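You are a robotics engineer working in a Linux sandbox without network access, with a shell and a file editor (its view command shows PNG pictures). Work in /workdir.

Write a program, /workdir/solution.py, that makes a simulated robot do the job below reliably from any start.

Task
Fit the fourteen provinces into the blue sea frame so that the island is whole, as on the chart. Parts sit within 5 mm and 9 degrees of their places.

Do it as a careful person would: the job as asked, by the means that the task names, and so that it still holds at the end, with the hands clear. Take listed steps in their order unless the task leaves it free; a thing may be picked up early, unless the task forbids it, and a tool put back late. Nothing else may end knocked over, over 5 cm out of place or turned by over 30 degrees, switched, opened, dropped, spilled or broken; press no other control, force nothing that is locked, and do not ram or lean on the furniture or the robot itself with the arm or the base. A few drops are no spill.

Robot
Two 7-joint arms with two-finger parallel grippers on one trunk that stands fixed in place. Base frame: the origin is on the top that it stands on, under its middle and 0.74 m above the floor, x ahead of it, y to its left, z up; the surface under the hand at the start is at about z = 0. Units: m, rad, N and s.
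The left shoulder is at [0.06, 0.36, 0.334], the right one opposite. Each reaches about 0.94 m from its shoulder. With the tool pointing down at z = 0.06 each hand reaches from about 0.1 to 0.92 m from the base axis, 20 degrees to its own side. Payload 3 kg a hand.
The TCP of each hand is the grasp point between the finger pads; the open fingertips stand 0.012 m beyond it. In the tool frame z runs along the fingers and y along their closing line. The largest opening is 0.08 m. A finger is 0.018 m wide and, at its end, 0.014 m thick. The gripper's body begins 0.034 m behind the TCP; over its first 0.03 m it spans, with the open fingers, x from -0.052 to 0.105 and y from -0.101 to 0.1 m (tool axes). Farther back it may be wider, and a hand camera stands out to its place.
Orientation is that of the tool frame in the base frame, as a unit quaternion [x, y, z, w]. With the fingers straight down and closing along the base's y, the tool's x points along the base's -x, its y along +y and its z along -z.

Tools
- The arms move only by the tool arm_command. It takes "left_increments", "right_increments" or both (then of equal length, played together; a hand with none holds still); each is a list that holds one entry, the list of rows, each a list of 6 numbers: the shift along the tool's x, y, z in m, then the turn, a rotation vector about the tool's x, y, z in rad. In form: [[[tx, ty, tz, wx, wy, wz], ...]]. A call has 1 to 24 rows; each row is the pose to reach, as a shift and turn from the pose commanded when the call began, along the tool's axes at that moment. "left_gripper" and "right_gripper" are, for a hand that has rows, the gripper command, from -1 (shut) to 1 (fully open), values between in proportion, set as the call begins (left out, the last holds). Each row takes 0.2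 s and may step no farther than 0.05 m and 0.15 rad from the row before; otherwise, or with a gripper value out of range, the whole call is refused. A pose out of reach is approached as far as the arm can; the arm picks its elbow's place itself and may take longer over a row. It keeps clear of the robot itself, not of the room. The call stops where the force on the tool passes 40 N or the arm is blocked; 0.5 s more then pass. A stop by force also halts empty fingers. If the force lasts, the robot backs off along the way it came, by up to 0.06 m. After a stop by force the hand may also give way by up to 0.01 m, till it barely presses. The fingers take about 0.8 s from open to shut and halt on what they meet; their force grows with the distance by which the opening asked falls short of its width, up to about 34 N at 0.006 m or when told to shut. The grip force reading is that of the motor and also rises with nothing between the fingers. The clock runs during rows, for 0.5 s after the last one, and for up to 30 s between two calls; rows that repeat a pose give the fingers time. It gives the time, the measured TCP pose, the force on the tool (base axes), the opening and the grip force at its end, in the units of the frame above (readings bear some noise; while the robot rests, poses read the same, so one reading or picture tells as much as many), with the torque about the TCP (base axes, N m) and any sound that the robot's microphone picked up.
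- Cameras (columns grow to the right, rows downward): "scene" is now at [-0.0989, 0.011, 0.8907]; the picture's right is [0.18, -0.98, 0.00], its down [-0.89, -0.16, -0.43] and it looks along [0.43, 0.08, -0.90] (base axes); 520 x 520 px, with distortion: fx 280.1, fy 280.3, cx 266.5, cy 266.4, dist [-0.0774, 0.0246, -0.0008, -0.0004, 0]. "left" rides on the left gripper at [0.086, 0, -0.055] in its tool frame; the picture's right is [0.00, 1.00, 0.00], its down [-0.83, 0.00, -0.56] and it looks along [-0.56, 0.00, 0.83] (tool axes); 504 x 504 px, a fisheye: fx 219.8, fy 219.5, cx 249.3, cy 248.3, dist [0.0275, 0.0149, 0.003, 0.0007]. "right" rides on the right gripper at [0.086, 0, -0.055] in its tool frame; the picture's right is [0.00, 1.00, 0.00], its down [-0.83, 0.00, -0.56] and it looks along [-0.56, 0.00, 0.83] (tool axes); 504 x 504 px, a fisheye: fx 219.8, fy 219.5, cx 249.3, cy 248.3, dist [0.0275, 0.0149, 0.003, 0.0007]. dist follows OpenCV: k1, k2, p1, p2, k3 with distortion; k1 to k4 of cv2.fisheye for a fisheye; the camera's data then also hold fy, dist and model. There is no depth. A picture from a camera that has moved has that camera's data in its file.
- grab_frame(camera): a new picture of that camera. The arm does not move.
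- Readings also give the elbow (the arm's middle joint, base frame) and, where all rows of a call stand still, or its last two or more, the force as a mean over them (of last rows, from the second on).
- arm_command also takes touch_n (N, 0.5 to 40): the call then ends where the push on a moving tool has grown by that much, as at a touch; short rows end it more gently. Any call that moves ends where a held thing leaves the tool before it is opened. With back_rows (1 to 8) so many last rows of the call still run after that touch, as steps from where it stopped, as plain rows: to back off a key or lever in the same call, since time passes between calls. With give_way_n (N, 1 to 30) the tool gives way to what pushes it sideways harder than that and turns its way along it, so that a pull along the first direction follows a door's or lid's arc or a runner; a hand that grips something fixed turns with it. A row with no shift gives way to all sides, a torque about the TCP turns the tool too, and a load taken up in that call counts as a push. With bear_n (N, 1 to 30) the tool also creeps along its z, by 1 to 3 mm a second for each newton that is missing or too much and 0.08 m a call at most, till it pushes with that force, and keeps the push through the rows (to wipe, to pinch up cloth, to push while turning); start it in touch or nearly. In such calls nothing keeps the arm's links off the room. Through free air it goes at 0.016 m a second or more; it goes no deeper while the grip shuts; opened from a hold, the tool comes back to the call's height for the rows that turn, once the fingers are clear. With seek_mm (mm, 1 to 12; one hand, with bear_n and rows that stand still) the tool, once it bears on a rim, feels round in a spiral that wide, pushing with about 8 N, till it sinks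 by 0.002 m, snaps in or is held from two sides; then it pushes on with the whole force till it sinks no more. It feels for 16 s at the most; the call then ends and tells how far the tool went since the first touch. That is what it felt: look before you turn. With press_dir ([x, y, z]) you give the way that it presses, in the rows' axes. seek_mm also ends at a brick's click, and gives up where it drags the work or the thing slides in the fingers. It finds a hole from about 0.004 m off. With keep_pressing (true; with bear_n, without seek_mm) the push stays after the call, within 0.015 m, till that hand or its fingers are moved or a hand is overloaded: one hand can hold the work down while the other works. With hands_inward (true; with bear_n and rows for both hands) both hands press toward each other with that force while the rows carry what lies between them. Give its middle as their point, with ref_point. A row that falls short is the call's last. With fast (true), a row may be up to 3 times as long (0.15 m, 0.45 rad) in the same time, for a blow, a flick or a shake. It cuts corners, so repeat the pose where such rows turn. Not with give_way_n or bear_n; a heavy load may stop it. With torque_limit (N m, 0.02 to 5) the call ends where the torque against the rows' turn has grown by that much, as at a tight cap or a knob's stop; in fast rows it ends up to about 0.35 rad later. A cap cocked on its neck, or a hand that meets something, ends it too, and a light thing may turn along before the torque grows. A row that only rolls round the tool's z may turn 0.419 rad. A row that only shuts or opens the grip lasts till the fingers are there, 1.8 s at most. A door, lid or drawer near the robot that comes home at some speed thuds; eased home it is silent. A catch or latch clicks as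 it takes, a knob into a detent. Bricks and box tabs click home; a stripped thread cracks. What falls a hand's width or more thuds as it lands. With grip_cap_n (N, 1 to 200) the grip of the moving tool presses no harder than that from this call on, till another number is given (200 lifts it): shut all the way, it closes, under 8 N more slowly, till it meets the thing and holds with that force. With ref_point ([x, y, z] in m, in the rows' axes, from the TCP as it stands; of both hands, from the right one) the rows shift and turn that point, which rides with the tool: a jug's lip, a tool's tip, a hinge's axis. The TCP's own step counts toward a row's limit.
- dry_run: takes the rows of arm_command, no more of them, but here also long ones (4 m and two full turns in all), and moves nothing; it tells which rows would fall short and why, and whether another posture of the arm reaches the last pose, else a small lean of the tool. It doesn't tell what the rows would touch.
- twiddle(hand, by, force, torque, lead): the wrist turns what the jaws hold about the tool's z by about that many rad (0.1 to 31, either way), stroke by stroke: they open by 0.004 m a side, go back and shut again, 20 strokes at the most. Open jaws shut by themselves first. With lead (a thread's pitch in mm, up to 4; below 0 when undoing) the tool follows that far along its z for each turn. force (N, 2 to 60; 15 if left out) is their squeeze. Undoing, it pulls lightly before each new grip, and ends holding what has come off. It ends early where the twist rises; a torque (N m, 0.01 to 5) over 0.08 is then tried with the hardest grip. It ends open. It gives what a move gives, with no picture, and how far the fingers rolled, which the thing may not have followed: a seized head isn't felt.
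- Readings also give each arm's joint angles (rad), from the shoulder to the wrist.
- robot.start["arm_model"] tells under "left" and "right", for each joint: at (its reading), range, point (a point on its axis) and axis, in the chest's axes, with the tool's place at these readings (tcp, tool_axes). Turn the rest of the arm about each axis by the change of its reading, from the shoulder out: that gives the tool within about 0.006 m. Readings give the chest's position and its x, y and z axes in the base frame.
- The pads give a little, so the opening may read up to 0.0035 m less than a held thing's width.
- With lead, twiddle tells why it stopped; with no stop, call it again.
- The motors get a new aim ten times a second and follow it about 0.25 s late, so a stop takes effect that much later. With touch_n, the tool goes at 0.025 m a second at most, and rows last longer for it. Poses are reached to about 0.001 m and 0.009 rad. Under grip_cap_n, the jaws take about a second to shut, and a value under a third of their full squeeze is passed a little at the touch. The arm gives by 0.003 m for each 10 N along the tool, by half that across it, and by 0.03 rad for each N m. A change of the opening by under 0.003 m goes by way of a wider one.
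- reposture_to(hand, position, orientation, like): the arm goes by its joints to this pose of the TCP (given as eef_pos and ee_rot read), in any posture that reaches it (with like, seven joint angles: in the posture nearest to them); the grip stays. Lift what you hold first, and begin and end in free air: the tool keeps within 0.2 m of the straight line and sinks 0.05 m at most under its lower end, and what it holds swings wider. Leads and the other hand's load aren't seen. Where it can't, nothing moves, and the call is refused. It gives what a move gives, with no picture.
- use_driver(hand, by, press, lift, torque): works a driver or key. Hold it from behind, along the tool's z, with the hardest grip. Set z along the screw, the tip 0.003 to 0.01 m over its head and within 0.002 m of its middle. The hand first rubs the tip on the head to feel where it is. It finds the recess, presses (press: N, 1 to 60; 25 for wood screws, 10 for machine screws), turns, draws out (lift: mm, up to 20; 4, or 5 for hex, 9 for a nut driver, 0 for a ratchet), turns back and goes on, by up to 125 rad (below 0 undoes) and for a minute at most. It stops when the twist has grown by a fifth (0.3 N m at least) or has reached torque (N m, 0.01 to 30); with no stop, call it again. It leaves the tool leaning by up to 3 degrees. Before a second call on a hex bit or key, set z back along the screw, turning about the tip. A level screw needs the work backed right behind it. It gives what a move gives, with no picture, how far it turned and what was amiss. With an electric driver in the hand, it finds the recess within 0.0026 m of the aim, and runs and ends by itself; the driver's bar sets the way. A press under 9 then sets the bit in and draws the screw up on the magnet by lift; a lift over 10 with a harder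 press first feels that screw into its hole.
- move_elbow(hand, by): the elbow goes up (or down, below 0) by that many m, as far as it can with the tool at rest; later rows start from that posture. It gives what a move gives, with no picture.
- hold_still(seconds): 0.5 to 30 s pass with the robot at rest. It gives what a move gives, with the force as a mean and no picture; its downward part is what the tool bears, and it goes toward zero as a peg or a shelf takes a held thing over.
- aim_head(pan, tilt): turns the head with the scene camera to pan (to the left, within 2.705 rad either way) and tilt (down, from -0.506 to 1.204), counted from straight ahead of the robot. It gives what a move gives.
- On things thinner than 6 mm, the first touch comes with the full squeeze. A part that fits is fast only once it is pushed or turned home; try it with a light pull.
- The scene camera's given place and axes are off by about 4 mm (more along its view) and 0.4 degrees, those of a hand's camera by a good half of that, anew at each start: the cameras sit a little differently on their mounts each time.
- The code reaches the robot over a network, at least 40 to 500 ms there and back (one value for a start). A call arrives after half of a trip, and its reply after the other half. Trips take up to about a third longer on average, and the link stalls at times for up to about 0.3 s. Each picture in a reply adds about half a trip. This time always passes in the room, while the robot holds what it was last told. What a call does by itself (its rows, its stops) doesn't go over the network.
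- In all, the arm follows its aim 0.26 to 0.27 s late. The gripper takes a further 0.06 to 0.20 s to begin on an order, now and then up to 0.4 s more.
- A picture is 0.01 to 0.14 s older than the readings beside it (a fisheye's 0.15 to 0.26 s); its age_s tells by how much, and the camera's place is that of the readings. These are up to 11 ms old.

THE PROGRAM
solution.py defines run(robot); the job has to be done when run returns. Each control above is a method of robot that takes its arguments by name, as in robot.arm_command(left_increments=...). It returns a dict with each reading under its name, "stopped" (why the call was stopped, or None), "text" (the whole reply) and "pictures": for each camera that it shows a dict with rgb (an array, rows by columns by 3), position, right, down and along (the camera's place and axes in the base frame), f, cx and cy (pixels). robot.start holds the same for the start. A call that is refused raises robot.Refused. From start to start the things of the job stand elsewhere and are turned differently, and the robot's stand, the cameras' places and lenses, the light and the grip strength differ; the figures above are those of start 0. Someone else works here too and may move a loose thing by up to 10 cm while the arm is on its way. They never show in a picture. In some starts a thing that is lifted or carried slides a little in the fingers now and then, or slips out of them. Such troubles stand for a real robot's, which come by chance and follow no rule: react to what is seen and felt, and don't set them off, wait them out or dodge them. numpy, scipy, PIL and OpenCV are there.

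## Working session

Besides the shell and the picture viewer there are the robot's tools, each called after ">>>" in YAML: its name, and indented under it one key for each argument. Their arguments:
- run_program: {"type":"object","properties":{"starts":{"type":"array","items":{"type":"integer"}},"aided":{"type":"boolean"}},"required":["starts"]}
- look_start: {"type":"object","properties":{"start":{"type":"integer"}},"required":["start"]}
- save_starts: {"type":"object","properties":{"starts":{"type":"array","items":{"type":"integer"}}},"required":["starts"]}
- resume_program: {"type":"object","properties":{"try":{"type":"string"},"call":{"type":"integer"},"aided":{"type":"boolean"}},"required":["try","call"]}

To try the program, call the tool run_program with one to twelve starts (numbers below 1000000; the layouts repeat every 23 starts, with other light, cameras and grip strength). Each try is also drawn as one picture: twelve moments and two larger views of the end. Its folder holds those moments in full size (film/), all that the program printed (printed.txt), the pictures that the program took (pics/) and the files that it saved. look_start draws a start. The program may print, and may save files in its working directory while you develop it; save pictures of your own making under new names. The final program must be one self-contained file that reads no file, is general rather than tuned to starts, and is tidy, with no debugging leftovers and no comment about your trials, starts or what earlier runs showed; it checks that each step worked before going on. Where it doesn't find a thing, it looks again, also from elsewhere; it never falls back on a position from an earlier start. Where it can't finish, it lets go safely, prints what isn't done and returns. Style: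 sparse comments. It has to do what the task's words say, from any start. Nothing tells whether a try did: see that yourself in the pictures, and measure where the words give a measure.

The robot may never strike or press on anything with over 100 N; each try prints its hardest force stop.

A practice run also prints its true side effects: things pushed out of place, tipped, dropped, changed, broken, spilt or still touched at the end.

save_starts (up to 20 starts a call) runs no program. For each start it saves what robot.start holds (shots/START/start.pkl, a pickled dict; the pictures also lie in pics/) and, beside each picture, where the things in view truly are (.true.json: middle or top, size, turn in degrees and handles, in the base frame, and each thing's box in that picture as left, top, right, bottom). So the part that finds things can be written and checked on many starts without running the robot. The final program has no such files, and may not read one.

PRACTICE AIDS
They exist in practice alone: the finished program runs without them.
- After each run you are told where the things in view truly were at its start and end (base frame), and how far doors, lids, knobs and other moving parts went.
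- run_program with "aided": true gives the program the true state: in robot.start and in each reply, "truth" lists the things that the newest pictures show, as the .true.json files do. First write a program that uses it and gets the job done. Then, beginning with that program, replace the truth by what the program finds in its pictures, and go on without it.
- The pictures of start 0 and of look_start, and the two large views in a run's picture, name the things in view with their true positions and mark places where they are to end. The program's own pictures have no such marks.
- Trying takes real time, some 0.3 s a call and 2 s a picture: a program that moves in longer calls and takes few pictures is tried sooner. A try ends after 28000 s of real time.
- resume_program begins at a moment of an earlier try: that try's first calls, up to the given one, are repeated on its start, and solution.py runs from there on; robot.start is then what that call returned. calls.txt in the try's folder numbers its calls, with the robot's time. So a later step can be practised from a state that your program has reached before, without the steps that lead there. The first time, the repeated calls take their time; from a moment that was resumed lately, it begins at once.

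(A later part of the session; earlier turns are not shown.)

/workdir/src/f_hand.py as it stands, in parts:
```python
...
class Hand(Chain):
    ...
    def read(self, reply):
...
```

>>> run_program:
  starts: [26,28,33,39,42,43,44,45,34,40,29,24]
  aided: true

```text
start 26: the program ran to its end; ended at 606 s after 521 calls; force stops 0; side effects: none; picture: runs/018_start26/film.png
truly, at the start (base frame, m): blue sea frame middle [0.33, -0.106, 0.009], turned -89.0 degrees; yellow province piece middle [0.281, 0.112, 0.014], turned -177.0 degrees; green province piece middle [0.443, 0.1, 0.014], turned 107.0 degrees; pink province piece middle [0.45, -0.515, 0.014], turned 84.0 degrees; orange province piece middle [0.296, -0.327, 0.014], turned 167.0 degrees; purple province piece middle [0.592, 0.273, 0.014], turned -166.0 degrees; red province piece middle [0.229, 0.309, 0.014], turned 180.0 degrees; teal province piece middle [0.627, 0.161, 0.014], turned -113.0 degrees; yellow province piece middle [0.116, -0.128, 0.014], turned -126.0 degrees; green province piece middle [0.366, -0.422, 0.014], turned -77.0 degrees; pink province piece middle [0.218, 0.207, 0.014], turned 146.0 degrees; orange province piece middle [0.385, 0.367, 0.014], turned -101.0 degrees; red province piece middle [0.424, 0.209, 0.014], turned 166.0 degrees; purple province piece middle [0.483, -0.334, 0.014], turned -81.0 degrees; teal province piece middle [0.268, -0.424, 0.014], turned -116.0 degrees; island chart middle [0.641, -0.11, 0.133], turned -90.0 degrees
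truly, at the end (base frame, m): blue sea frame middle [0.33, -0.106, 0.009], turned -89.0 degrees; yellow province piece middle [0.389, -0.059, 0.025], turned -89.0 degrees; green province piece middle [0.381, -0.113, 0.025], turned -89.0 degrees; pink province piece middle [0.391, -0.17, 0.025], turned -90.0 degrees; orange province piece middle [0.339, -0.016, 0.025], turned -90.0 degrees; purple province piece middle [0.305, -0.067, 0.025], turned -91.0 degrees; red province piece middle [0.348, -0.068, 0.025], turned -89.0 degrees; teal province piece middle [0.324, -0.117, 0.025], turned -89.0 degrees; yellow province piece middle [0.349, -0.144, 0.025], turned -89.0 degrees; green province piece middle [0.351, -0.2, 0.025], turned -90.0 degrees; pink province piece middle [0.286, -0.014, 0.025], turned -89.0 degrees; orange province piece middle [0.27, -0.074, 0.025], turned -89.0 degrees; red province piece middle [0.273, -0.123, 0.025], turned -89.0 degrees; purple province piece middle [0.297, -0.164, 0.025], turned -89.0 degrees; teal province piece middle [0.296, -0.208, 0.025], turned -90.0 degrees; round sand layer middle [0.244, -0.696, 0.006], turned -86.0 degrees

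start 28: the program ran to its end; ended at 661 s after 506 calls; force stops 0; side effects: none; picture: runs/018_start28/film.png
truly, at the start (base frame, m): blue sea frame middle [0.296, -0.032, 0.009], turned -5.0 degrees; yellow province piece middle [0.332, 0.265, 0.014], turned 178.0 degrees; green province piece middle [0.447, 0.315, 0.014], turned 135.0 degrees; pink province piece middle [0.498, -0.395, 0.014], turned -157.0 degrees; orange province piece middle [0.254, -0.205, 0.014], turned 157.0 degrees; purple province piece middle [0.441, 0.225, 0.014], turned 2.0 degrees; red province piece middle [0.242, 0.219, 0.014], turned 99.0 degrees; teal province piece middle [0.495, 0.05, 0.014], turned 174.0 degrees; yellow province piece middle [0.23, -0.405, 0.014], turned 41.0 degrees; green province piece middle [0.353, -0.349, 0.014], turned -179.0 degrees; pink province piece middle [0.459, 0.137, 0.014], turned -84.0 degrees; orange province piece middle [0.087, 0.068, 0.014], turned -77.0 degrees; red province piece middle [0.363, 0.134, 0.014], turned 174.0 degrees; purple province piece middle [0.47, -0.208, 0.014], turned -57.0 degrees; teal province piece middle [0.141, -0.219, 0.014], turned -18.0 degrees; island chart middle [0.646, -0.051, 0.133], turned -91.0 degrees
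truly, at the end (base frame, m): blue sea frame middle [0.296, -0.032, 0.009], turned -5.0 degrees; yellow province piece middle [0.256, 0.031, 0.025], turned -6.0 degrees; green province piece middle [0.308, 0.018, 0.025], turned -4.0 degrees; pink province piece middle [0.366, 0.022, 0.025], turned -7.0 degrees; orange province piece middle [0.208, -0.014, 0.025], turned -6.0 degrees; purple province piece middle [0.254, -0.053, 0.025], turned -5.0 degrees; red province piece middle [0.26, -0.011, 0.025], turned -6.0 degrees; teal province piece middle [0.306, -0.039, 0.025], turned -5.0 degrees; yellow province piece middle [0.337, -0.017, 0.025], turned -5.0 degrees; green province piece middle [0.392, -0.02, 0.025], turned -5.0 degrees; pink province piece middle [0.2, -0.067, 0.025], turned -5.0 degrees; orange province piece middle [0.258, -0.089, 0.025], turned -5.0 degrees; red province piece middle [0.308, -0.09, 0.025], turned -4.0 degrees; purple province piece middle [0.351, -0.07, 0.025], turned -5.0 degrees; teal province piece middle [0.395, -0.075, 0.025], turned -5.0 degrees

start 33: the program ran to its end; ended at 704 s after 540 calls; force stops 0; side effects: none; picture: runs/018_start33/film.png
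truly, at the start (base frame, m): blue sea frame middle [0.374, 0.019, 0.009], turned -94.0 degrees; yellow province piece middle [0.351, 0.353, 0.014], turned -147.0 degrees; green province piece middle [0.064, 0.144, 0.014], turned -45.0 degrees; pink province piece middle [0.496, -0.371, 0.014], turned 160.0 degrees; orange province piece middle [0.318, -0.248, 0.014], turned 2.0 degrees; purple province piece middle [0.51, 0.5, 0.014], turned -94.0 degrees; red province piece middle [0.537, 0.357, 0.014], turned -28.0 degrees; teal province piece middle [0.244, 0.396, 0.014], turned -11.0 degrees; yellow province piece middle [0.147, 0.039, 0.014], turned 117.0 degrees; green province piece middle [0.217, -0.274, 0.014], turned -13.0 degrees; pink province piece middle [0.387, 0.26, 0.014], turned 178.0 degrees; orange province piece middle [0.309, 0.489, 0.014], turned 163.0 degrees; red province piece middle [0.47, 0.245, 0.014], turned -19.0 degrees; purple province piece middle [0.478, -0.227, 0.014], turned 43.0 degrees; teal province piece middle [0.178, -0.178, 0.014], turned 111.0 degrees; island chart middle [0.641, 0.04, 0.133], turned -90.0 degrees
truly, at the end (base frame, m): blue sea frame middle [0.373, 0.019, 0.009], turned -94.0 degrees; yellow province piece middle [0.436, 0.06, 0.025], turned -95.0 degrees; green province piece middle [0.424, 0.008, 0.025], turned -94.0 degrees; pink province piece middle [0.428, -0.05, 0.025], turned -95.0 degrees; orange province piece middle [0.39, 0.107, 0.025], turned -95.0 degrees; purple province piece middle [0.352, 0.061, 0.025], turned -95.0 degrees; red province piece middle [0.394, 0.055, 0.025], turned -95.0 degrees; teal province piece middle [0.367, 0.009, 0.025], turned -93.0 degrees; yellow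 province piece middle [0.389, -0.02, 0.025], turned -94.0 degrees; green province piece middle [0.388, -0.076, 0.025], turned -94.0 degrees; pink province piece middle [0.336, 0.114, 0.025], turned -94.0 degrees; orange province piece middle [0.316, 0.057, 0.025], turned -93.0 degrees; red province piece middle [0.315, 0.007, 0.025], turned -93.0 degrees; purple province piece middle [0.336, -0.036, 0.025], turned -94.0 degrees; teal province piece middle [0.332, -0.08, 0.025], turned -93.0 degrees

start 39: the program ran to its end; ended at 702 s after 521 calls; force stops 0; side effects: none; picture: runs/018_start39/film.png
truly, at the start (base frame, m): blue sea frame middle [0.337, -0.01, 0.009], turned -90.0 degrees; yellow province piece middle [0.25, 0.259, 0.014], turned 176.0 degrees; green province piece middle [0.109, 0.111, 0.014], turned -143.0 degrees; pink province piece middle [0.475, -0.325, 0.014], turned -46.0 degrees; orange province piece middle [0.135, -0.053, 0.014], turned -144.0 degrees; purple province piece middle [0.388, 0.485, 0.014], turned -77.0 degrees; red province piece middle [0.537, 0.436, 0.014], turned 27.0 degrees; teal province piece middle [0.355, 0.197, 0.014], turned -7.0 degrees; yellow province piece middle [0.202, -0.376, 0.014], turned -51.0 degrees; green province piece middle [0.254, -0.234, 0.014], turned -149.0 degrees; pink province piece middle [0.493, 0.102, 0.014], turned 168.0 degrees; orange province piece middle [0.45, 0.274, 0.014], turned -173.0 degrees; red province piece middle [0.452, 0.192, 0.014], turned 26.0 degrees; purple province piece middle [0.375, -0.317, 0.014], turned 117.0 degrees; teal province piece middle [0.085, -0.164, 0.014], turned 110.0 degrees; island chart middle [0.641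, -0.01, 0.133], turned -90.0 degrees
truly, at the end (base frame, m): blue sea frame middle [0.337, -0.01, 0.009], turned -90.0 degrees; yellow province piece middle [0.397, 0.036, 0.025], turned -91.0 degrees; green province piece middle [0.388, -0.018, 0.025], turned -90.0 degrees; pink province piece middle [0.396, -0.075, 0.025], turned -91.0 degrees; orange province piece middle [0.348, 0.08, 0.025], turned -91.0 degrees; purple province piece middle [0.312, 0.029, 0.025], turned -91.0 degrees; red province piece middle [0.355, 0.027, 0.025], turned -91.0 degrees; teal province piece middle [0.331, -0.021, 0.025], turned -90.0 degrees; yellow province piece middle [0.355, -0.049, 0.025], turned -90.0 degrees; green province piece middle [0.356, -0.104, 0.025], turned -90.0 degrees; pink province piece middle [0.293, 0.082, 0.025], turned -91.0 degrees; orange province piece middle [0.277, 0.023, 0.025], turned -90.0 degrees; red province piece middle [0.28, -0.026, 0.025], turned -90.0 degrees; purple province piece middle [0.303, -0.068, 0.025], turned -90.0 degrees; teal province piece middle [0.301, -0.112, 0.025], turned -90.0 degrees

start 42: the program ran to its end; ended at 783 s after 539 calls; force stops 0; side effects: none; picture: runs/018_start42/film.png
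truly, at the start (base frame, m): blue sea frame middle [0.336, 0.41, 0.009], turned -170.0 degrees; yellow province piece middle [0.35, 0.64, 0.014], turned -165.0 degrees; green province piece middle [0.246, 0.587, 0.014], turned -74.0 degrees; pink province piece middle [0.503, 0.078, 0.014], turned -17.0 degrees; orange province piece middle [0.194, 0.177, 0.014], turned 91.0 degrees; purple province piece middle [0.495, 0.726, 0.014], turned -138.0 degrees; red province piece middle [0.123, 0.684, 0.014], turned -92.0 degrees; teal province piece middle [0.411, 0.817, 0.014], turned 82.0 degrees; yellow province piece middle [0.401, 0.071, 0.014], turned 128.0 degrees; green province piece middle [0.266, 0.047, 0.014], turned -164.0 degrees; pink province piece middle [0.599, 0.708, 0.014], turned -63.0 degrees; orange province piece middle [0.342, 0.721, 0.014], turned 4.0 degrees; red province piece middle [0.436, 0.63, 0.014], turned 26.0 degrees; purple province piece middle [0.49, 0.205, 0.014], turned 63.0 degrees; teal province piece middle [0.328, 0.208, 0.014], turned 43.0 degrees; island chart middle [0.646, 0.382, 0.133], turned -89.0 degrees
truly, at the end (base frame, m): blue sea frame middle [0.336, 0.41, 0.009], turned -170.0 degrees; yellow province piece middle [0.392, 0.36, 0.025], turned -170.0 degrees; green province piece middle [0.337, 0.358, 0.025], turned -170.0 degrees; pink province piece middle [0.283, 0.339, 0.025], turned -170.0 degrees; orange province piece middle [0.427, 0.416, 0.025], turned -170.0 degrees; purple province piece middle [0.371, 0.442, 0.025], turned -170.0 degrees; red province piece middle [0.375, 0.399, 0.025], turned -170.0 degrees; teal province piece middle [0.324, 0.414, 0.025], turned -170.0 degrees; yellow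 province piece middle [0.301, 0.384, 0.025], turned -169.0 degrees; green province piece middle [0.247, 0.372, 0.025], turned -170.0 degrees; pink province piece middle [0.418, 0.47, 0.025], turned -169.0 degrees; orange province piece middle [0.358, 0.475, 0.025], turned -169.0 degrees; red province piece middle [0.31, 0.463, 0.025], turned -169.0 degrees; purple province piece middle [0.273, 0.433, 0.025], turned -170.0 degrees; teal province piece middle [0.229, 0.426, 0.025], turned -170.0 degrees

start 43: the program ran to its end; ended at 645 s after 553 calls; force stops 0; side effects: none; picture: runs/018_start43/film.png
truly, at the start (base frame, m): blue sea frame middle [0.337, 0.04, 0.009], turned -90.0 degrees; yellow province piece middle [0.339, 0.228, 0.014], turned -178.0 degrees; green province piece middle [0.211, 0.241, 0.014], turned -155.0 degrees; pink province piece middle [0.523, -0.344, 0.014], turned -174.0 degrees; orange province piece middle [0.187, -0.105, 0.014], turned 90.0 degrees; purple province piece middle [0.507, 0.424, 0.014], turned -13.0 degrees; red province piece middle [0.173, 0.099, 0.014], turned -60.0 degrees; teal province piece middle [0.613, 0.337, 0.014], turned 85.0 degrees; yellow province piece middle [0.39, -0.355, 0.014], turned -172.0 degrees; green province piece middle [0.085, -0.136, 0.014], turned -178.0 degrees; pink province piece middle [0.233, 0.462, 0.014], turned 39.0 degrees; orange province piece middle [0.297, 0.353, 0.014], turned -29.0 degrees; red province piece middle [0.351, 0.524, 0.014], turned 93.0 degrees; purple province piece middle [0.382, -0.159, 0.014], turned -103.0 degrees; teal province piece middle [0.265, -0.199, 0.014], turned -55.0 degrees; island chart middle [0.624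, -0.02, 0.133], turned -91.0 degrees
truly, at the end (base frame, m): blue sea frame middle [0.337, 0.04, 0.009], turned -90.0 degrees; yellow province piece middle [0.396, 0.084, 0.025], turned -91.0 degrees; green province piece middle [0.387, 0.032, 0.025], turned -91.0 degrees; pink province piece middle [0.396, -0.026, 0.025], turned -91.0 degrees; orange province piece middle [0.348, 0.129, 0.025], turned -92.0 degrees; purple province piece middle [0.313, 0.079, 0.025], turned -88.0 degrees; red province piece middle [0.354, 0.076, 0.025], turned -91.0 degrees; teal province piece middle [0.332, 0.028, 0.025], turned -90.0 degrees; yellow province piece middle [0.355, 0.001, 0.025], turned -90.0 degrees; green province piece middle [0.356, -0.055, 0.025], turned -91.0 degrees; pink province piece middle [0.293, 0.132, 0.025], turned -90.0 degrees; orange province piece middle [0.277, 0.073, 0.025], turned -90.0 degrees; red province piece middle [0.28, 0.024, 0.025], turned -89.0 degrees; purple province piece middle [0.303, -0.018, 0.025], turned -90.0 degrees; teal province piece middle [0.301, -0.062, 0.025], turned -91.0 degrees

start 44: the program ran to its end; ended at 702 s after 503 calls; force stops 0; side effects: none; picture: runs/018_start44/film.png
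truly, at the start (base frame, m): blue sea frame middle [0.366, 0.364, 0.009], turned -90.0 degrees; yellow province piece middle [0.221, 0.554, 0.014], turned 178.0 degrees; green province piece middle [0.19, 0.457, 0.014], turned -56.0 degrees; pink province piece middle [0.34, -0.005, 0.014], turned -135.0 degrees; orange province piece middle [0.183, 0.175, 0.014], turned -115.0 degrees; purple province piece middle [0.376, 0.588, 0.014], turned -26.0 degrees; red province piece middle [0.061, 0.675, 0.014], turned 27.0 degrees; teal province piece middle [0.437, 0.83, 0.014], turned -104.0 degrees; yellow province piece middle [0.35, 0.129, 0.014], turned -134.0 degrees; green province piece middle [0.149, 0.054, 0.014], turned -170.0 degrees; pink province piece middle [0.469, 0.561, 0.014], turned 92.0 degrees; orange province piece middle [0.22, 0.661, 0.014], turned -27.0 degrees; red province piece middle [0.1, 0.772, 0.014], turned -25.0 degrees; purple province piece middle [0.459, 0.156, 0.014], turned 161.0 degrees; teal province piece middle [0.203, 0.353, 0.014], turned -6.0 degrees; island chart middle [0.641, 0.325, 0.133], turned -92.0 degrees
truly, at the end (base frame, m): blue sea frame middle [0.366, 0.364, 0.009], turned -90.0 degrees; yellow province piece middle [0.425, 0.409, 0.025], turned -91.0 degrees; green province piece middle [0.416, 0.357, 0.025], turned -90.0 degrees; pink province piece middle [0.426, 0.299, 0.025], turned -90.0 degrees; orange province piece middle [0.376, 0.454, 0.025], turned -91.0 degrees; purple province piece middle [0.341, 0.404, 0.025], turned -90.0 degrees; red province piece middle [0.383, 0.402, 0.025], turned -91.0 degrees; teal province piece middle [0.36, 0.353, 0.025], turned -89.0 degrees; yellow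 province piece middle [0.385, 0.325, 0.025], turned -90.0 degrees; green province piece middle [0.386, 0.27, 0.025], turned -90.0 degrees; pink province piece middle [0.321, 0.456, 0.025], turned -90.0 degrees; orange province piece middle [0.306, 0.397, 0.025], turned -90.0 degrees; red province piece middle [0.308, 0.348, 0.025], turned -89.0 degrees; purple province piece middle [0.332, 0.306, 0.025], turned -90.0 degrees; teal province piece middle [0.331, 0.262, 0.025], turned -90.0 degrees

start 45: the program ran to its end; ended at 766 s after 574 calls; force stops 0; side effects: none; picture: runs/018_start45/film.png
truly, at the start (base frame, m): blue sea frame middle [0.335, 0.028, 0.009], turned -101.0 degrees; yellow province piece middle [0.289, 0.35, 0.014], turned -178.0 degrees; green province piece middle [0.197, 0.295, 0.014], turned -106.0 degrees; pink province piece middle [0.284, -0.217, 0.014], turned 133.0 degrees; orange province piece middle [0.088, -0.11, 0.014], turned -11.0 degrees; purple province piece middle [0.068, 0.219, 0.014], turned 2.0 degrees; red province piece middle [0.471, 0.308, 0.014], turned 53.0 degrees; teal province piece middle [0.288, 0.242, 0.014], turned 1.0 degrees; yellow province piece middle [0.38, -0.361, 0.014], turned 133.0 degrees; green province piece middle [0.131, -0.231, 0.014], turned 86.0 degrees; pink province piece middle [0.435, 0.406, 0.014], turned -120.0 degrees; orange province piece middle [0.326, 0.516, 0.014], turned -164.0 degrees; red province piece middle [0.375, 0.311, 0.014], turned 57.0 degrees; purple province piece middle [0.409, -0.22, 0.014], turned -19.0 degrees; teal province piece middle [0.092, 0.135, 0.014], turned -75.0 degrees; island chart middle [0.591, 0.04, 0.133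], turned -90.0 degrees
truly, at the end (base frame, m): blue sea frame middle [0.336, 0.028, 0.009], turned -101.0 degrees; yellow province piece middle [0.403, 0.061, 0.025], turned -102.0 degrees; green province piece middle [0.384, 0.01, 0.025], turned -102.0 degrees; pink province piece middle [0.38, -0.048, 0.025], turned -102.0 degrees; orange province piece middle [0.363, 0.114, 0.025], turned -102.0 degrees; purple province piece middle [0.32, 0.072, 0.025], turned -102.0 degrees; red province piece middle [0.361, 0.061, 0.025], turned -102.0 degrees; teal province piece middle [0.328, 0.019, 0.025], turned -101.0 degrees; yellow province piece middle [0.345, -0.014, 0.025], turned -102.0 degrees; green province piece middle [0.337, -0.069, 0.025], turned -102.0 degrees; pink province piece middle [0.311, 0.127, 0.025], turned -102.0 degrees; orange province piece middle [0.283, 0.072, 0.025], turned -101.0 degrees; red province piece middle [0.276, 0.024, 0.025], turned -101.0 degrees; purple province piece middle [0.291, -0.022, 0.025], turned -101.0 degrees; teal province piece middle [0.282, -0.065, 0.025], turned -102.0 degrees

start 34: the program ran to its end; ended at 904 s after 613 calls; force stops 0; side effects: none; picture: runs/018_start34/film.png
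truly, at the start (base frame, m): blue sea frame middle [0.146, 0.194, 0.009], turned -178.0 degrees; yellow province piece middle [0.338, 0.459, 0.014], turned -152.0 degrees; green province piece middle [0.099, 0.472, 0.014], turned 0.0 degrees; pink province piece middle [0.457, -0.024, 0.014], turned 120.0 degrees; orange province piece middle [0.354, -0.1, 0.014], turned -158.0 degrees; purple province piece middle [0.4, 0.657, 0.014], turned -88.0 degrees; red province piece middle [0.583, 0.711, 0.014], turned 146.0 degrees; teal province piece middle [0.219, 0.511, 0.014], turned -3.0 degrees; yellow province piece middle [0.366, 0.099, 0.014], turned -178.0 degrees; green province piece middle [0.25, -0.047, 0.014], turned 172.0 degrees; pink province piece middle [0.477, 0.423, 0.014], turned -106.0 degrees; orange province piece middle [0.086, 0.561, 0.014], turned -118.0 degrees; red province piece middle [0.561, 0.615, 0.014], turned -60.0 degrees; purple province piece middle [0.456, 0.088, 0.014], turned -68.0 degrees; teal province piece middle [0.396, 0.183, 0.014], turned -57.0 degrees; island chart middle [0.651, 0.293, 0.133], turned -90.0 degrees
truly, at the end (base frame, m): blue sea frame middle [0.161, 0.162, 0.009], turned -179.0 degrees; yellow province piece middle [0.207, 0.103, 0.025], turned 180.0 degrees; green province piece middle [0.154, 0.111, 0.025], turned -180.0 degrees; pink province piece middle [0.097, 0.101, 0.025], turned 180.0 degrees; orange province piece middle [0.25, 0.152, 0.025], turned -180.0 degrees; purple province piece middle [0.2, 0.187, 0.025], turned -180.0 degrees; red province piece middle [0.198, 0.145, 0.025], turned 180.0 degrees; teal province piece middle [0.149, 0.168, 0.025], turned -179.0 degrees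; yellow province piece middle [0.122, 0.144, 0.025], turned -179.0 degrees; green province piece middle [0.066, 0.141, 0.025], turned -179.0 degrees; pink province piece middle [0.253, 0.207, 0.025], turned -179.0 degrees; orange province piece middle [0.194, 0.222, 0.025], turned -179.0 degrees; red province piece middle [0.144, 0.219, 0.025], turned -179.0 degrees; purple province piece middle [0.102, 0.195, 0.025], turned -179.0 degrees; teal province piece middle [0.058, 0.196, 0.025], turned -180.0 degrees

start 40: the program ran to its end; ended at 720 s after 580 calls; force stops 0; side effects: none; picture: runs/018_start40/film.png
truly, at the start (base frame, m): blue sea frame middle [0.255, -0.021, 0.009], turned -171.0 degrees; yellow province piece middle [0.375, 0.287, 0.014], turned -149.0 degrees; green province piece middle [0.259, 0.187, 0.014], turned -64.0 degrees; pink province piece middle [0.558, -0.32, 0.014], turned 115.0 degrees; orange province piece middle [0.226, -0.246, 0.014], turned -2.0 degrees; purple province piece middle [0.471, 0.139, 0.014], turned -91.0 degrees; red province piece middle [0.395, 0.435, 0.014], turned 78.0 degrees; teal province piece middle [0.47, -0.084, 0.014], turned -2.0 degrees; yellow province piece middle [0.309, -0.311, 0.014], turned -173.0 degrees; green province piece middle [0.036, -0.186, 0.014], turned 15.0 degrees; pink province piece middle [0.578, 0.292, 0.014], turned 91.0 degrees; orange province piece middle [0.059, 0.239, 0.014], turned 78.0 degrees; red province piece middle [0.473, 0.269, 0.014], turned -52.0 degrees; purple province piece middle [0.444, -0.263, 0.014], turned 19.0 degrees; teal province piece middle [0.319, -0.196, 0.014], turned -68.0 degrees; island chart middle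 [0.632, 0.0, 0.133], turned -92.0 degrees
truly, at the end (base frame, m): blue sea frame middle [0.255, -0.021, 0.009], turned -171.0 degrees; yellow province piece middle [0.309, -0.073, 0.025], turned -172.0 degrees; green province piece middle [0.255, -0.073, 0.025], turned -171.0 degrees; pink province piece middle [0.2, -0.091, 0.025], turned -172.0 degrees; orange province piece middle [0.345, -0.017, 0.025], turned -172.0 degrees; purple province piece middle [0.29, 0.009, 0.025], turned -171.0 degrees; red province piece middle [0.294, -0.033, 0.025], turned -172.0 degrees; teal province piece middle [0.243, -0.017, 0.025], turned -171.0 degrees; yellow province piece middle [0.219, -0.046, 0.025], turned -170.0 degrees; green province piece middle [0.165, -0.057, 0.025], turned -171.0 degrees; pink province piece middle [0.338, 0.037, 0.025], turned -171.0 degrees; orange province piece middle [0.279, 0.043, 0.025], turned -171.0 degrees; red province piece middle [0.23, 0.033, 0.025], turned -171.0 degrees; purple province piece middle [0.193, 0.003, 0.025], turned -171.0 degrees; teal province piece middle [0.148, -0.004, 0.025], turned -171.0 degrees

start 29: the program ran to its end; ended at 597 s after 541 calls; force stops 0; side effects: none; picture: runs/018_start29/film.png
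truly, at the start (base frame, m): blue sea frame middle [0.332, 0.021, 0.009], turned -91.0 degrees; yellow province piece middle [0.372, 0.259, 0.014], turned 180.0 degrees; green province piece middle [0.12, 0.234, 0.014], turned 1.0 degrees; pink province piece middle [0.441, -0.166, 0.014], turned 0.0 degrees; orange province piece middle [0.417, -0.245, 0.014], turned 172.0 degrees; purple province piece middle [0.49, 0.034, 0.014], turned 70.0 degrees; red province piece middle [0.46, 0.498, 0.014], turned -150.0 degrees; teal province piece middle [0.501, 0.352, 0.014], turned 24.0 degrees; yellow province piece middle [0.16, -0.044, 0.014], turned -154.0 degrees; green province piece middle [0.07, -0.223, 0.014], turned 160.0 degrees; pink province piece middle [0.265, 0.513, 0.014], turned 15.0 degrees; orange province piece middle [0.206, 0.229, 0.014], turned 135.0 degrees; red province piece middle [0.471, 0.247, 0.014], turned 15.0 degrees; purple province piece middle [0.558, -0.235, 0.014], turned 7.0 degrees; teal province piece middle [0.266, -0.321, 0.014], turned 126.0 degrees; island chart middle [0.641, 0.04, 0.133], turned -90.0 degrees
truly, at the end (base frame, m): blue sea frame middle [0.332, 0.021, 0.009], turned -91.0 degrees; yellow province piece middle [0.392, 0.065, 0.025], turned -92.0 degrees; green province piece middle [0.382, 0.012, 0.025], turned -92.0 degrees; pink province piece middle [0.391, -0.045, 0.025], turned -91.0 degrees; orange province piece middle [0.344, 0.11, 0.025], turned -92.0 degrees; purple province piece middle [0.309, 0.062, 0.025], turned -92.0 degrees; red province piece middle [0.351, 0.058, 0.025], turned -92.0 degrees; teal province piece middle [0.325, 0.01, 0.025], turned -91.0 degrees; yellow province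 piece middle [0.35, -0.018, 0.025], turned -91.0 degrees; green province piece middle [0.35, -0.074, 0.025], turned -92.0 degrees; pink province piece middle [0.289, 0.114, 0.025], turned -91.0 degrees; orange province piece middle [0.273, 0.056, 0.025], turned -91.0 degrees; red province piece middle [0.274, 0.006, 0.025], turned -90.0 degrees; purple province piece middle [0.297, -0.036, 0.025], turned -91.0 degrees; teal province piece middle [0.295, -0.08, 0.025], turned -92.0 degrees

start 24: the program ran to its end; ended at 681 s after 547 calls; force stops 0; side effects: none; picture: runs/018_start24/film.png
truly, at the start (base frame, m): blue sea frame middle [0.287, 0.24, 0.009], turned -90.0 degrees; yellow province piece middle [0.26, 0.538, 0.014], turned -154.0 degrees; green province piece middle [0.157, 0.472, 0.014], turned -145.0 degrees; pink province piece middle [0.382, 0.012, 0.014], turned -50.0 degrees; orange province piece middle [0.474, -0.122, 0.014], turned -170.0 degrees; purple province piece middle [0.051, 0.513, 0.014], turned 53.0 degrees; red province piece middle [0.241, 0.665, 0.014], turned -177.0 degrees; teal province piece middle [0.546, 0.552, 0.014], turned -37.0 degrees; yellow province piece middle [0.065, 0.186, 0.014], turned -166.0 degrees; green province piece middle [0.113, -0.056, 0.014], turned -45.0 degrees; pink province piece middle [0.386, 0.54, 0.014], turned 137.0 degrees; orange province piece middle [0.405, 0.635, 0.014], turned -9.0 degrees; red province piece middle [0.434, 0.443, 0.014], turned 83.0 degrees; purple province piece middle [0.445, 0.22, 0.014], turned 1.0 degrees; teal province piece middle [0.217, -0.025, 0.014], turned -52.0 degrees; island chart middle [0.591, 0.24, 0.133],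 turned -90.0 degrees
truly, at the end (base frame, m): blue sea frame middle [0.287, 0.24, 0.009], turned -90.0 degrees; yellow province piece middle [0.347, 0.285, 0.025], turned -92.0 degrees; green province piece middle [0.338, 0.232, 0.025], turned -90.0 degrees; pink province piece middle [0.347, 0.175, 0.025], turned -91.0 degrees; orange province piece middle [0.298, 0.329, 0.025], turned -92.0 degrees; purple province piece middle [0.262, 0.28, 0.025], turned -91.0 degrees; red province piece middle [0.305, 0.276, 0.025], turned -92.0 degrees; teal province piece middle [0.282, 0.229, 0.025], turned -89.0 degrees; yellow province piece middle [0.305, 0.201, 0.025], turned -90.0 degrees; green province piece middle [0.307, 0.145, 0.025], turned -90.0 degrees; pink province piece middle [0.243, 0.332, 0.025], turned -91.0 degrees; orange province piece middle [0.227, 0.274, 0.025], turned -90.0 degrees; red province piece middle [0.23, 0.224, 0.025], turned -90.0 degrees; purple province piece middle [0.254, 0.182, 0.025], turned -89.0 degrees; teal province piece middle [0.252, 0.138, 0.025], turned -89.0 degrees; round meadow layer middle [0.27, -0.782, 0.006], turned -92.0 degrees
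```

```bash
cd /workdir; python3 dev/rep.py runs/018_start* | grep -v "== drag\|set down" | cut -c1-190
```

```text
##### runs/018_start24
retries [0, 0, 0, 0, 2, 0, 0, 0, 0, 0, 0, 0, 0, 0] calib ['1.0', '1.0']
  268   perched [0.03 0.07 5.60 | -0.03 0.12 0.08]
  273   perched [-0.06 -0.13 5.30 | 0.08 0.24 0.53]
  341 REFUSED left [0.541 0.551 0.065] [-1.55  -0.401 -0.019  2.302 -0.007  1.239  0.009] [-0.687  0.554  0.224  2.028  0.242  0.973  0.529] [0.116 0.021] it found no way there; nothing move
  341 BLOCKED the left arm cannot get there: it found no way there; nothing moved
  377 OTHER left [ 0.121 -0.015 -0.401  2.984  0.533  0.722  0.18 ] [-0.335 -0.01   0.056  2.981  0.541  0.73   0.173] [0.007 0.008]
  380 OTHER left [ 0.249 -0.004 -1.196  3.01   0.159  0.831  0.038] [-0.665  0.    -0.283  3.009  0.166  0.834  0.03 ] [0.    0.001]
  394 OTHER left [ 0.459 -0.01  -0.469  2.962  1.688  0.65   0.195] [-0.145 -0.009  0.141  2.962  1.691  0.653  0.199] [0.013 0.012]
  396 OTHER left [ 0.832  0.003 -0.526  2.946  2.204  0.574  0.241] [0.012 0.003 0.291 2.946 2.208 0.572 0.232] [0.017 0.016]
  416 OTHER left [ 0.529  0.016 -0.586  2.936  1.389  0.517 -0.403] [-0.159  0.012  0.098  2.937  1.379  0.508 -0.398] [0.019 0.019]
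end: 14 seen, worst 2.9 mm 2.0 deg, z 0.0..0.0 clock 669.6
##### runs/018_start26
retries [0, 0, 0, 0, 0, 0, 0, 0, 0, 0, 0, 0, 0, 0] calib ['1.0', '1.0']
  101 OTHER right [-0.274 -0.    -0.014  2.948 -0.073  0.693 -0.029] [ 0.496 -0.002 -0.784  2.95  -0.075  0.693 -0.026] [0.016 0.015]
end: 14 seen, worst 2.1 mm 2.0 deg, z 0.0..0.0 clock 597.1
##### runs/018_start28
retries [0, 0, 0, 0, 0, 0, 0, 0, 0, 0, 0, 0, 0, 0] calib ['0.99', '1.0']
end: 14 seen, worst 2.4 mm 2.0 deg, z 0.0..0.0 clock 650.7
##### runs/018_start29
retries [0, 0, 0, 0, 0, 0, 0, 0, 0, 0, 0, 0, 0, 0] calib ['0.99', '1.0']
  157 REFUSED left [ 0.071 -0.22   0.064] [ 1.417  0.503  0.141  2.227  0.384  0.234 -1.031] [ 1.434  0.512  0.129  2.212  0.379  0.237 -1.009] [ 0.002 -0.003] it found no way there; nothing
  157 BLOCKED the left arm cannot get there: it found no way there; nothing moved
end: 14 seen, worst 2.5 mm 1.0 deg, z 0.0..0.0 clock 588.3
##### runs/018_start33
retries [0, 0, 0, 0, 0, 0, 0, 0, 0, 0, 0, 0, 0, 0] calib ['1.0', '1.0']
  256 BLOCKED it is not where it was
  358 REFUSED left [0.246 0.394 0.076] [ 0.976  0.211 -1.019  2.979  0.534  0.623 -0.276] [-0.246 -0.107  0.035  3.031  0.095  0.719  0.03 ] [ 0.008 -0.005] it found no way there; nothing mo
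  358 BLOCKED the left arm cannot get there: it found no way there; nothing moved
end: 14 seen, worst 2.9 mm 1.0 deg, z 0.0..0.0 clock 693.4
##### runs/018_start34
retries [0, 0, 0, 0, 0, 0, 0, 0, 0, 0, 0, 0, 0, 0] calib ['0.92', '0.92']
   88 free frame (array([ 0.015, -0.035]), 'right', np.float64(0.578472848077204), array([-0.132, -0.03 ,  0.007]))
  591 STOP left [0.463 0.468 0.074] 0.0 stopped (left hand): the held thing left the tool; the commanded pose is now the measured one
  591 BLOCKED the left arm did not arrive: stopped (left hand): the held thing left the tool; the commanded pose is now the measured one
  655 BLOCKED it is not in the fingers as it should be
end: 14 seen, worst 3.5 mm 1.0 deg, z 0.0..0.0 clock 896.0
##### runs/018_start39
retries [0, 0, 0, 0, 0, 0, 0, 0, 0, 0, 0, 0, 0, 0] calib ['1.0', '1.0']
end: 14 seen, worst 2.6 mm 1.0 deg, z 0.0..0.0 clock 692.3
##### runs/018_start40
retries [0, 0, 0, 0, 0, 0, 0, 0, 0, 0, 0, 0, 0, 0] calib ['1.0', '1.0']
end: 14 seen, worst 2.2 mm 1.0 deg, z 0.0..0.0 clock 709.9
##### runs/018_start42
retries [0, 0, 0, 0, 0, 0, 0, 0, 0, 0, 0, 0, 0, 0] calib ['1.0', '1.0']
  267 BLOCKED the left arm cannot take it there
end: 14 seen, worst 2.2 mm 1.0 deg, z 0.0..0.0 clock 773.6
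##### runs/018_start43
retries [0, 0, 0, 0, 0, 0, 0, 0, 0, 1, 0, 0, 0, 0] calib ['1.0', '1.0']
  442   perched [-0.17 -0.26 5.30 | 0.08 -0.05 0.19]
  460 BLOCKED it is not where it was
  580 BLOCKED it stayed behind
  587   stray south-west pink [ 0.397 -0.028  0.007] tilt 14 score 0.40 share 0.16
  591   stray south-west pink [ 0.395 -0.026  0.015] tilt 9 score 0.63 share 0.14
end: 14 seen, worst 2.9 mm 2.0 deg, z 0.0..0.0 clock 636.7
##### runs/018_start44
retries [0, 0, 0, 0, 0, 0, 0, 0, 0, 0, 0, 0, 0, 0] calib ['0.99', '1.0']
  403 OTHER left [ 0.357  0.016 -0.566  2.903 -0.124  0.694 -0.048] [-0.061  0.014 -0.152  2.902 -0.136  0.696 -0.04 ] [0.027 0.027]
end: 14 seen, worst 1.7 mm 1.0 deg, z 0.0..0.0 clock 686.5
##### runs/018_start45
retries [0, 0, 0, 0, 0, 0, 0, 0, 0, 0, 0, 0, 0, 0] calib ['0.99', '1.0']
end: 14 seen, worst 2.8 mm 1.0 deg, z 0.0..0.0 clock 756.1
```

```bash
cd /workdir && awk '$1>=568 && $1<=615' runs/018_start43/notes.txt | grep -v " seat " | cut -c1-170; echo; awk '$1>=560 && $1<=690' runs/018_start34/notes.txt | grep -v " seat \|frame share\|above\|slid\|floor\|play" | cut -c1-170; echo; awk '$1>=250 && $1<=283' runs/018_start24/notes.txt | grep -v " seat \|frame share" | cut -c1-170;  echo; awk '$1>=425 && $1<=450' runs/018_start43/notes.txt | grep -v " seat \|frame share" | cut -c1-170; echo;  awk '$1>=245 && $1<=290' runs/018_start42/notes.txt | grep -v " seat \|frame share" | cut -c1-200
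```

```text
  573   locate 0.64 1.00 [2.61 -4.40 0.00 | 0.00 0.00 0.12] [0.234 0.462 0.008]
  578   grip [-0.18 0.39 0.18 | 0.27 0.03 -0.21] [0.02 0.23 0.06 | 0.11 -0.01 0.01] 0.0126 of 0.0140
  580 BLOCKED it stayed behind
  587   stray south-west pink [ 0.397 -0.028  0.007] tilt 14 score 0.40 share 0.16
  591   stray south-west pink [ 0.395 -0.026  0.015] tilt 9 score 0.63 share 0.14
  596 survey (0.36, 0.25) [0.312 0.334 0.4  ]
  596   seen south-west pink [0.226 0.466] 68 0.76
  596 == south-west pink left direct 4.40 lean 0.48 [-0.502 -0.029 -0.086  2.993  0.052  0.677  0.024] [ 0.474  0.274  0.391  2.694 -1.052  0.674 -0.243]
  605   locate 0.71 1.00 [-0.34 -0.29 0.00 | 0.00 0.00 0.14] [0.226 0.465 0.008]
  610   grip [0.15 -0.35 0.36 | -0.07 -0.00 0.02] [0.08 -0.38 -0.25 | -0.07 -0.00 0.02] 0.0127 of 0.0140

  562 == inland red left direct 3.52 lean 0.30 [-0.083  0.672 -0.475  2.011  0.01   0.419 -1.896] [0.745 0.135 0.227 2.941 0.083 0.364 0.121]
  575   locate 0.72 0.81 [-2.20 -4.45 0.00 | 0.00 0.00 3.27] [0.581 0.711 0.008]
  578   locate 0.74 0.83 [0.03 0.21 0.00 | 0.00 0.00 -0.01] [0.581 0.711 0.008]
  583   grip [-0.69 -0.04 -0.08 | 0.03 0.06 0.18] [-0.19 -0.16 -0.24 | 0.03 0.06 0.18] 0.0123 of 0.0140
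  591 STOP left [0.463 0.468 0.074] 0.0 stopped (left hand): the held thing left the tool; the commanded pose is now the measured one
  591 BLOCKED the left arm did not arrive: stopped (left hand): the held thing left the tool; the commanded pose is now the measured one
  596   seen inland red [0.463 0.68 ] -143 0.57
  596   seen western purple [0.401 0.661] -88 0.73
  596 == inland red left direct 2.90 lean 0.30 [-0.288  0.452 -0.322  2.263 -0.275  0.562 -1.002] [ 0.622  0.143  0.325  2.931 -0.395  0.387  0.044]
  601   locate 0.65 0.85 [0.49 0.94 0.00 | 0.00 0.00 -0.12] [0.463 0.679 0.008]
  607   grip [-0.43 -0.09 0.10 | 0.06 0.06 0.03] [-0.40 -0.09 0.00 | 0.06 0.06 0.03] 0.0121 of 0.0140
  614   load 0.57 gap 0.0123 [-0.95 0.27 0.00 | 0.00 0.00 2.89] [-0.85 0.28 -0.35 | 0.00 -0.04 3.01]
  618   load 0.76 gap 0.0123 [-0.43 -0.30 -0.00 | -0.00 0.00 -0.11] [-0.50 -0.27 -0.26 | -0.00 -1.34 0.14]
  622   IN after 0 [-0.48 0.01 3.70 | 0.09 -0.16 0.04] [-0.4  0.2 -1.1]
  632 == southern orange left direct 4.15 lean 0.64 [-1.169  0.07  -0.109  2.894 -0.367  0.86  -0.11 ] [-0.308  0.29   0.803  2.893 -0.024  0.723  0.323]
  641   locate 0.69 0.98 [-3.64 3.18 0.00 | 0.00 0.00 -0.20] [0.083 0.559 0.008]
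  647   grip [0.11 -0.29 -0.07 | -0.11 -0.14 0.18] [0.23 -0.15 -0.23 | 0.11 -0.11 -0.12] 0.0125 of 0.0140
  655   load 0.28 gap 0.0125 [0.34 0.37 1.77 | -0.00 3.21 -0.76] [0.34 0.37 1.77 | -0.00 3.21 -0.76]
  655 BLOCKED it is not in the fingers as it should be
  665   set down [ 0.261 -0.     0.008]
  668 == southern orange right direct 1.98 lean 0.00 [ 1.056  0.232  0.004  2.673 -0.     0.234 -1.863] [ 1.349  0.638 -0.     2.007  0.     0.496 -0.497]
  688   locate 0.79 0.97 [-0.37 -0.90 0.41 | 0.05 -0.18 -0.42] [0.261 0.    0.008]

  252   locate 0.82 1.00 [0.06 3.49 0.00 | 0.00 0.00 0.87] [0.383 0.016 0.008]
  257   grip [0.14 -0.56 -0.60 | -0.07 -0.15 -0.02] [0.14 -0.56 -0.80 | -0.11 -0.04 -0.02] 0.0123 of 0.0140
  262   load 0.76 gap 0.0124 [-1.28 0.32 0.00 | -0.00 0.00 -5.61] [-0.82 0.44 -0.54 | 0.00 -1.05 -5.54]
  262   play 1.61 [-4.50 -1.15 0.00 | 0.00 0.00 2.86] [0.82 0.61 0.00 | 0.00 0.00 -1.31]
  265   load 0.69 gap 0.0124 [-0.29 -0.05 0.00 | 0.00 0.00 0.23] [-0.20 -0.01 -0.10 | 0.00 -0.72 0.26]
  266   above [0.26 0.53 8.81 | -0.15 0.12 0.08]
  268   perched [0.03 0.07 5.60 | -0.03 0.12 0.08]
  268     bears at [-16.615  20.646] rim [-16.709  20.152] [-3.1 -1.3  3.2] [ 0.03  0.01 -0.09]
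  270   load 0.69 gap 0.0124 [0.27 0.07 -0.00 | -0.00 -0.00 -0.01] [0.42 0.15 -0.20 | -0.00 -1.57 0.07]
  272   above [0.38 -0.08 9.50 | -0.03 0.12 0.53]
  273   perched [-0.06 -0.13 5.30 | 0.08 0.24 0.53]
  273     bears at [-5.713  8.8  ] rim [-13.161  20.762] [-1.3  0.1  4. ] [0.03 0.   0.05]
  275   load 0.67 gap 0.0124 [0.21 -0.04 -0.00 | 0.00 0.00 -0.14] [0.11 0.03 0.12 | -0.00 -1.80 0.02]
  277   above [0.05 -0.34 9.30 | -0.03 0.12 0.40]
  278   IN after 2 [0.05 -0.24 3.80 | -0.03 0.12 0.40] [-0.1  0.  -0.1]
  279   slid [0.09 -0.98 2.40 | -0.16 0.11 0.32] [-3.   0.4  0.9]
  280   floor [-0.30 -0.29 1.70 | -0.15 -0.00 0.32] [-2.5 -0.1  4.2]

  425 == inland red right direct 1.46 lean 0.00 [ 0.89   0.369  0.385  2.459 -0.391  0.364 -3.088] [ 0.978  0.508 -0.     2.27   0.     0.363 -3.207]
  428   locate 0.77 0.85 [4.06 2.87 0.00 | 0.00 0.00 0.13] [0.174 0.099 0.008]
  432   grip [0.32 0.50 -0.80 | -0.08 0.08 -0.33] [-0.08 0.70 -0.20 | -0.16 0.00 -0.00] 0.0126 of 0.0140
  437   load 0.83 gap 0.0126 [1.19 -0.09 0.00 | 0.00 0.00 -1.03] [0.83 0.08 0.36 | -0.00 0.48 -0.80]
  437   play 0.47 [-3.61 -4.03 0.00 | 0.00 0.00 -2.86] [1.16 1.17 0.00 | 0.00 0.00 -1.85]
  439   load 0.92 gap 0.0126 [-0.69 -0.01 0.00 | 0.00 -0.00 0.88] [-1.14 0.16 0.38 | 0.00 0.94 1.16]
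  440   above [-0.31 0.44 9.10 | 0.08 -0.05 0.09]
  442   perched [-0.17 -0.26 5.30 | 0.08 -0.05 0.19]
  442     bears at [-17.024  18.456] rim [-16.172  17.573] [-1.6 -2.2  2.6] [ 0.   -0.02  0.02]
  444   load 0.91 gap 0.0125 [-0.69 0.73 1.65 | 0.00 1.84 -0.45] [-0.69 0.73 1.65 | 0.00 1.84 -0.45]
  445   above [-0.17 -0.62 9.14 | -0.05 -0.04 0.16]
  447   IN after 1 [0.19 -0.49 4.25 | -0.02 0.11 0.15] [0.7 1.4 1.4]
  448   slid [-0.22 -0.40 2.15 | -0.03 0.12 0.06] [-0.7  1.  -1.4]
  448   floor [-0.04 0.21 0.65 | -0.03 0.12 0.06] [-0.6 -0.9  2.9]

  259   locate 0.85 0.99 [4.14 -1.35 0.00 | 0.00 0.00 -0.27] [0.436 0.631 0.008]
  265   grip [-0.10 0.02 -0.40 | -0.06 -0.25 -0.09] [-0.06 -0.07 -0.40 | -0.06 -0.25 -0.09] 0.0125 of 0.0140
  267 BLOCKED the left arm cannot take it there
```

```bash
cd /workdir && head -3 runs/018_start43/calls.txt | cut -c1-200; awk '{for(i=1;i<=NF;i++) if($i ~ /^5(7[89]|8[0-9]|9[0-2])\.[0-9]+/){print; break}}' runs/018_start43/calls.txt | cut -c1-150;  awk '$1>=245 && $1<=330' runs/018_start42/notes.txt | grep -v " seat \|frame share" | cut -c1-200; grep "== southern red" runs/018_start42/notes.txt
python3 - <<'E'
exec(open('/workdir/dev/rep.py').read().rsplit('if __name__',1)[0])
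L=pickle.load(open('runs/018_start43/log.pkl','rb'))
for e in L:
    if 570<e['clock']<606: print(e['clock'],e['tag'],e['side'],e['tool'][:3,3],e['gap'])
E
```

```text
1 1.4 s arm_command
2 3.0 s arm_command
3 4.4 s arm_command
503 578.6 s reposture_to
504 579.8 s reposture_to
505 581.0 s arm_command
506 583.3 s reposture_to
507 585.9 s reposture_to
508 587.0 s hold_still
509 587.1 s grab_frame
510 590.2 s reposture_to
511 591.3 s hold_still
512 591.4 s grab_frame
  259   locate 0.85 0.99 [4.14 -1.35 0.00 | 0.00 0.00 -0.27] [0.436 0.631 0.008]
  265   grip [-0.10 0.02 -0.40 | -0.06 -0.25 -0.09] [-0.06 -0.07 -0.40 | -0.06 -0.25 -0.09] 0.0125 of 0.0140
  267 BLOCKED the left arm cannot take it there
  292   set down [0.4   0.26  0.008]
  296 == southern red left direct 3.10 lean 0.00 [ 1.072  0.193 -0.636  2.816  0.589  0.206 -0.202] [ 1.184  0.576 -1.099  2.89   1.634  0.508  1.315]
  300   locate 0.81 1.00 [0.21 -0.54 0.50 | -0.14 -0.09 0.18] [0.4   0.259 0.008]
  306   grip [-0.27 0.25 -0.30 | 0.00 0.00 -0.24] [-0.28 0.15 -0.30 | 0.00 0.00 -0.24] 0.0124 of 0.0140
  315   load 0.97 gap 0.0124 [-0.80 0.63 0.00 | 0.00 0.00 -0.23] [-0.77 0.63 -0.02 | -0.00 0.30 -0.17]
  315   play 1.87 [-4.50 0.64 0.00 | 0.00 0.00 -1.96] [0.70 -0.68 0.00 | 0.00 0.00 0.33]
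  319   load 0.88 gap 0.0124 [-0.23 -0.28 -0.00 | -0.00 0.00 0.18] [-0.35 -0.30 0.15 | -0.00 0.16 0.16]
  321   above [-0.69 -0.13 9.00 | -0.04 -0.11 -0.10]
  323   IN after 0 [-0.47 -0.06 3.90 | -0.04 -0.11 -0.10] [-0.5  0.7  0.1]
  324   slid [-0.08 0.29 2.10 | -0.04 -0.11 -0.07] [ 0.1 -0.2 -0.3]
  325   floor [-0.11 0.71 0.10 | -0.04 -0.11 -0.18] [ 0.3 -1.4  4.4]
  238 == southern red left direct 3.06 lean 0.00 [ 0.3    0.489 -0.806  2.459  0.839  0.473 -0.763] [ 1.184  0.576 -1.099  2.89   1.634  0.508  1.838]
  296 == southern red left direct 3.10 lean 0.00 [ 1.072  0.193 -0.636  2.816  0.589  0.206 -0.202] [ 1.184  0.576 -1.099  2.89   1.634  0.508  1.315]
573.0 ('hover', 'south-west pink') left [0.2316 0.4662 0.0657] 0.0278
587.0 ('find', 'south-west pink') left [0.3509 0.0262 0.1255] 0.0271
591.3 ('find', 'south-west pink') left [0.3305 0.0222 0.1252] 0.0271
595.9 ('survey', (0.36, 0.25)) left [0.3456 0.277  0.3257] 0.0271
605.4 ('hover', 'south-west pink') left [0.229  0.4679 0.0657] 0.0271
```

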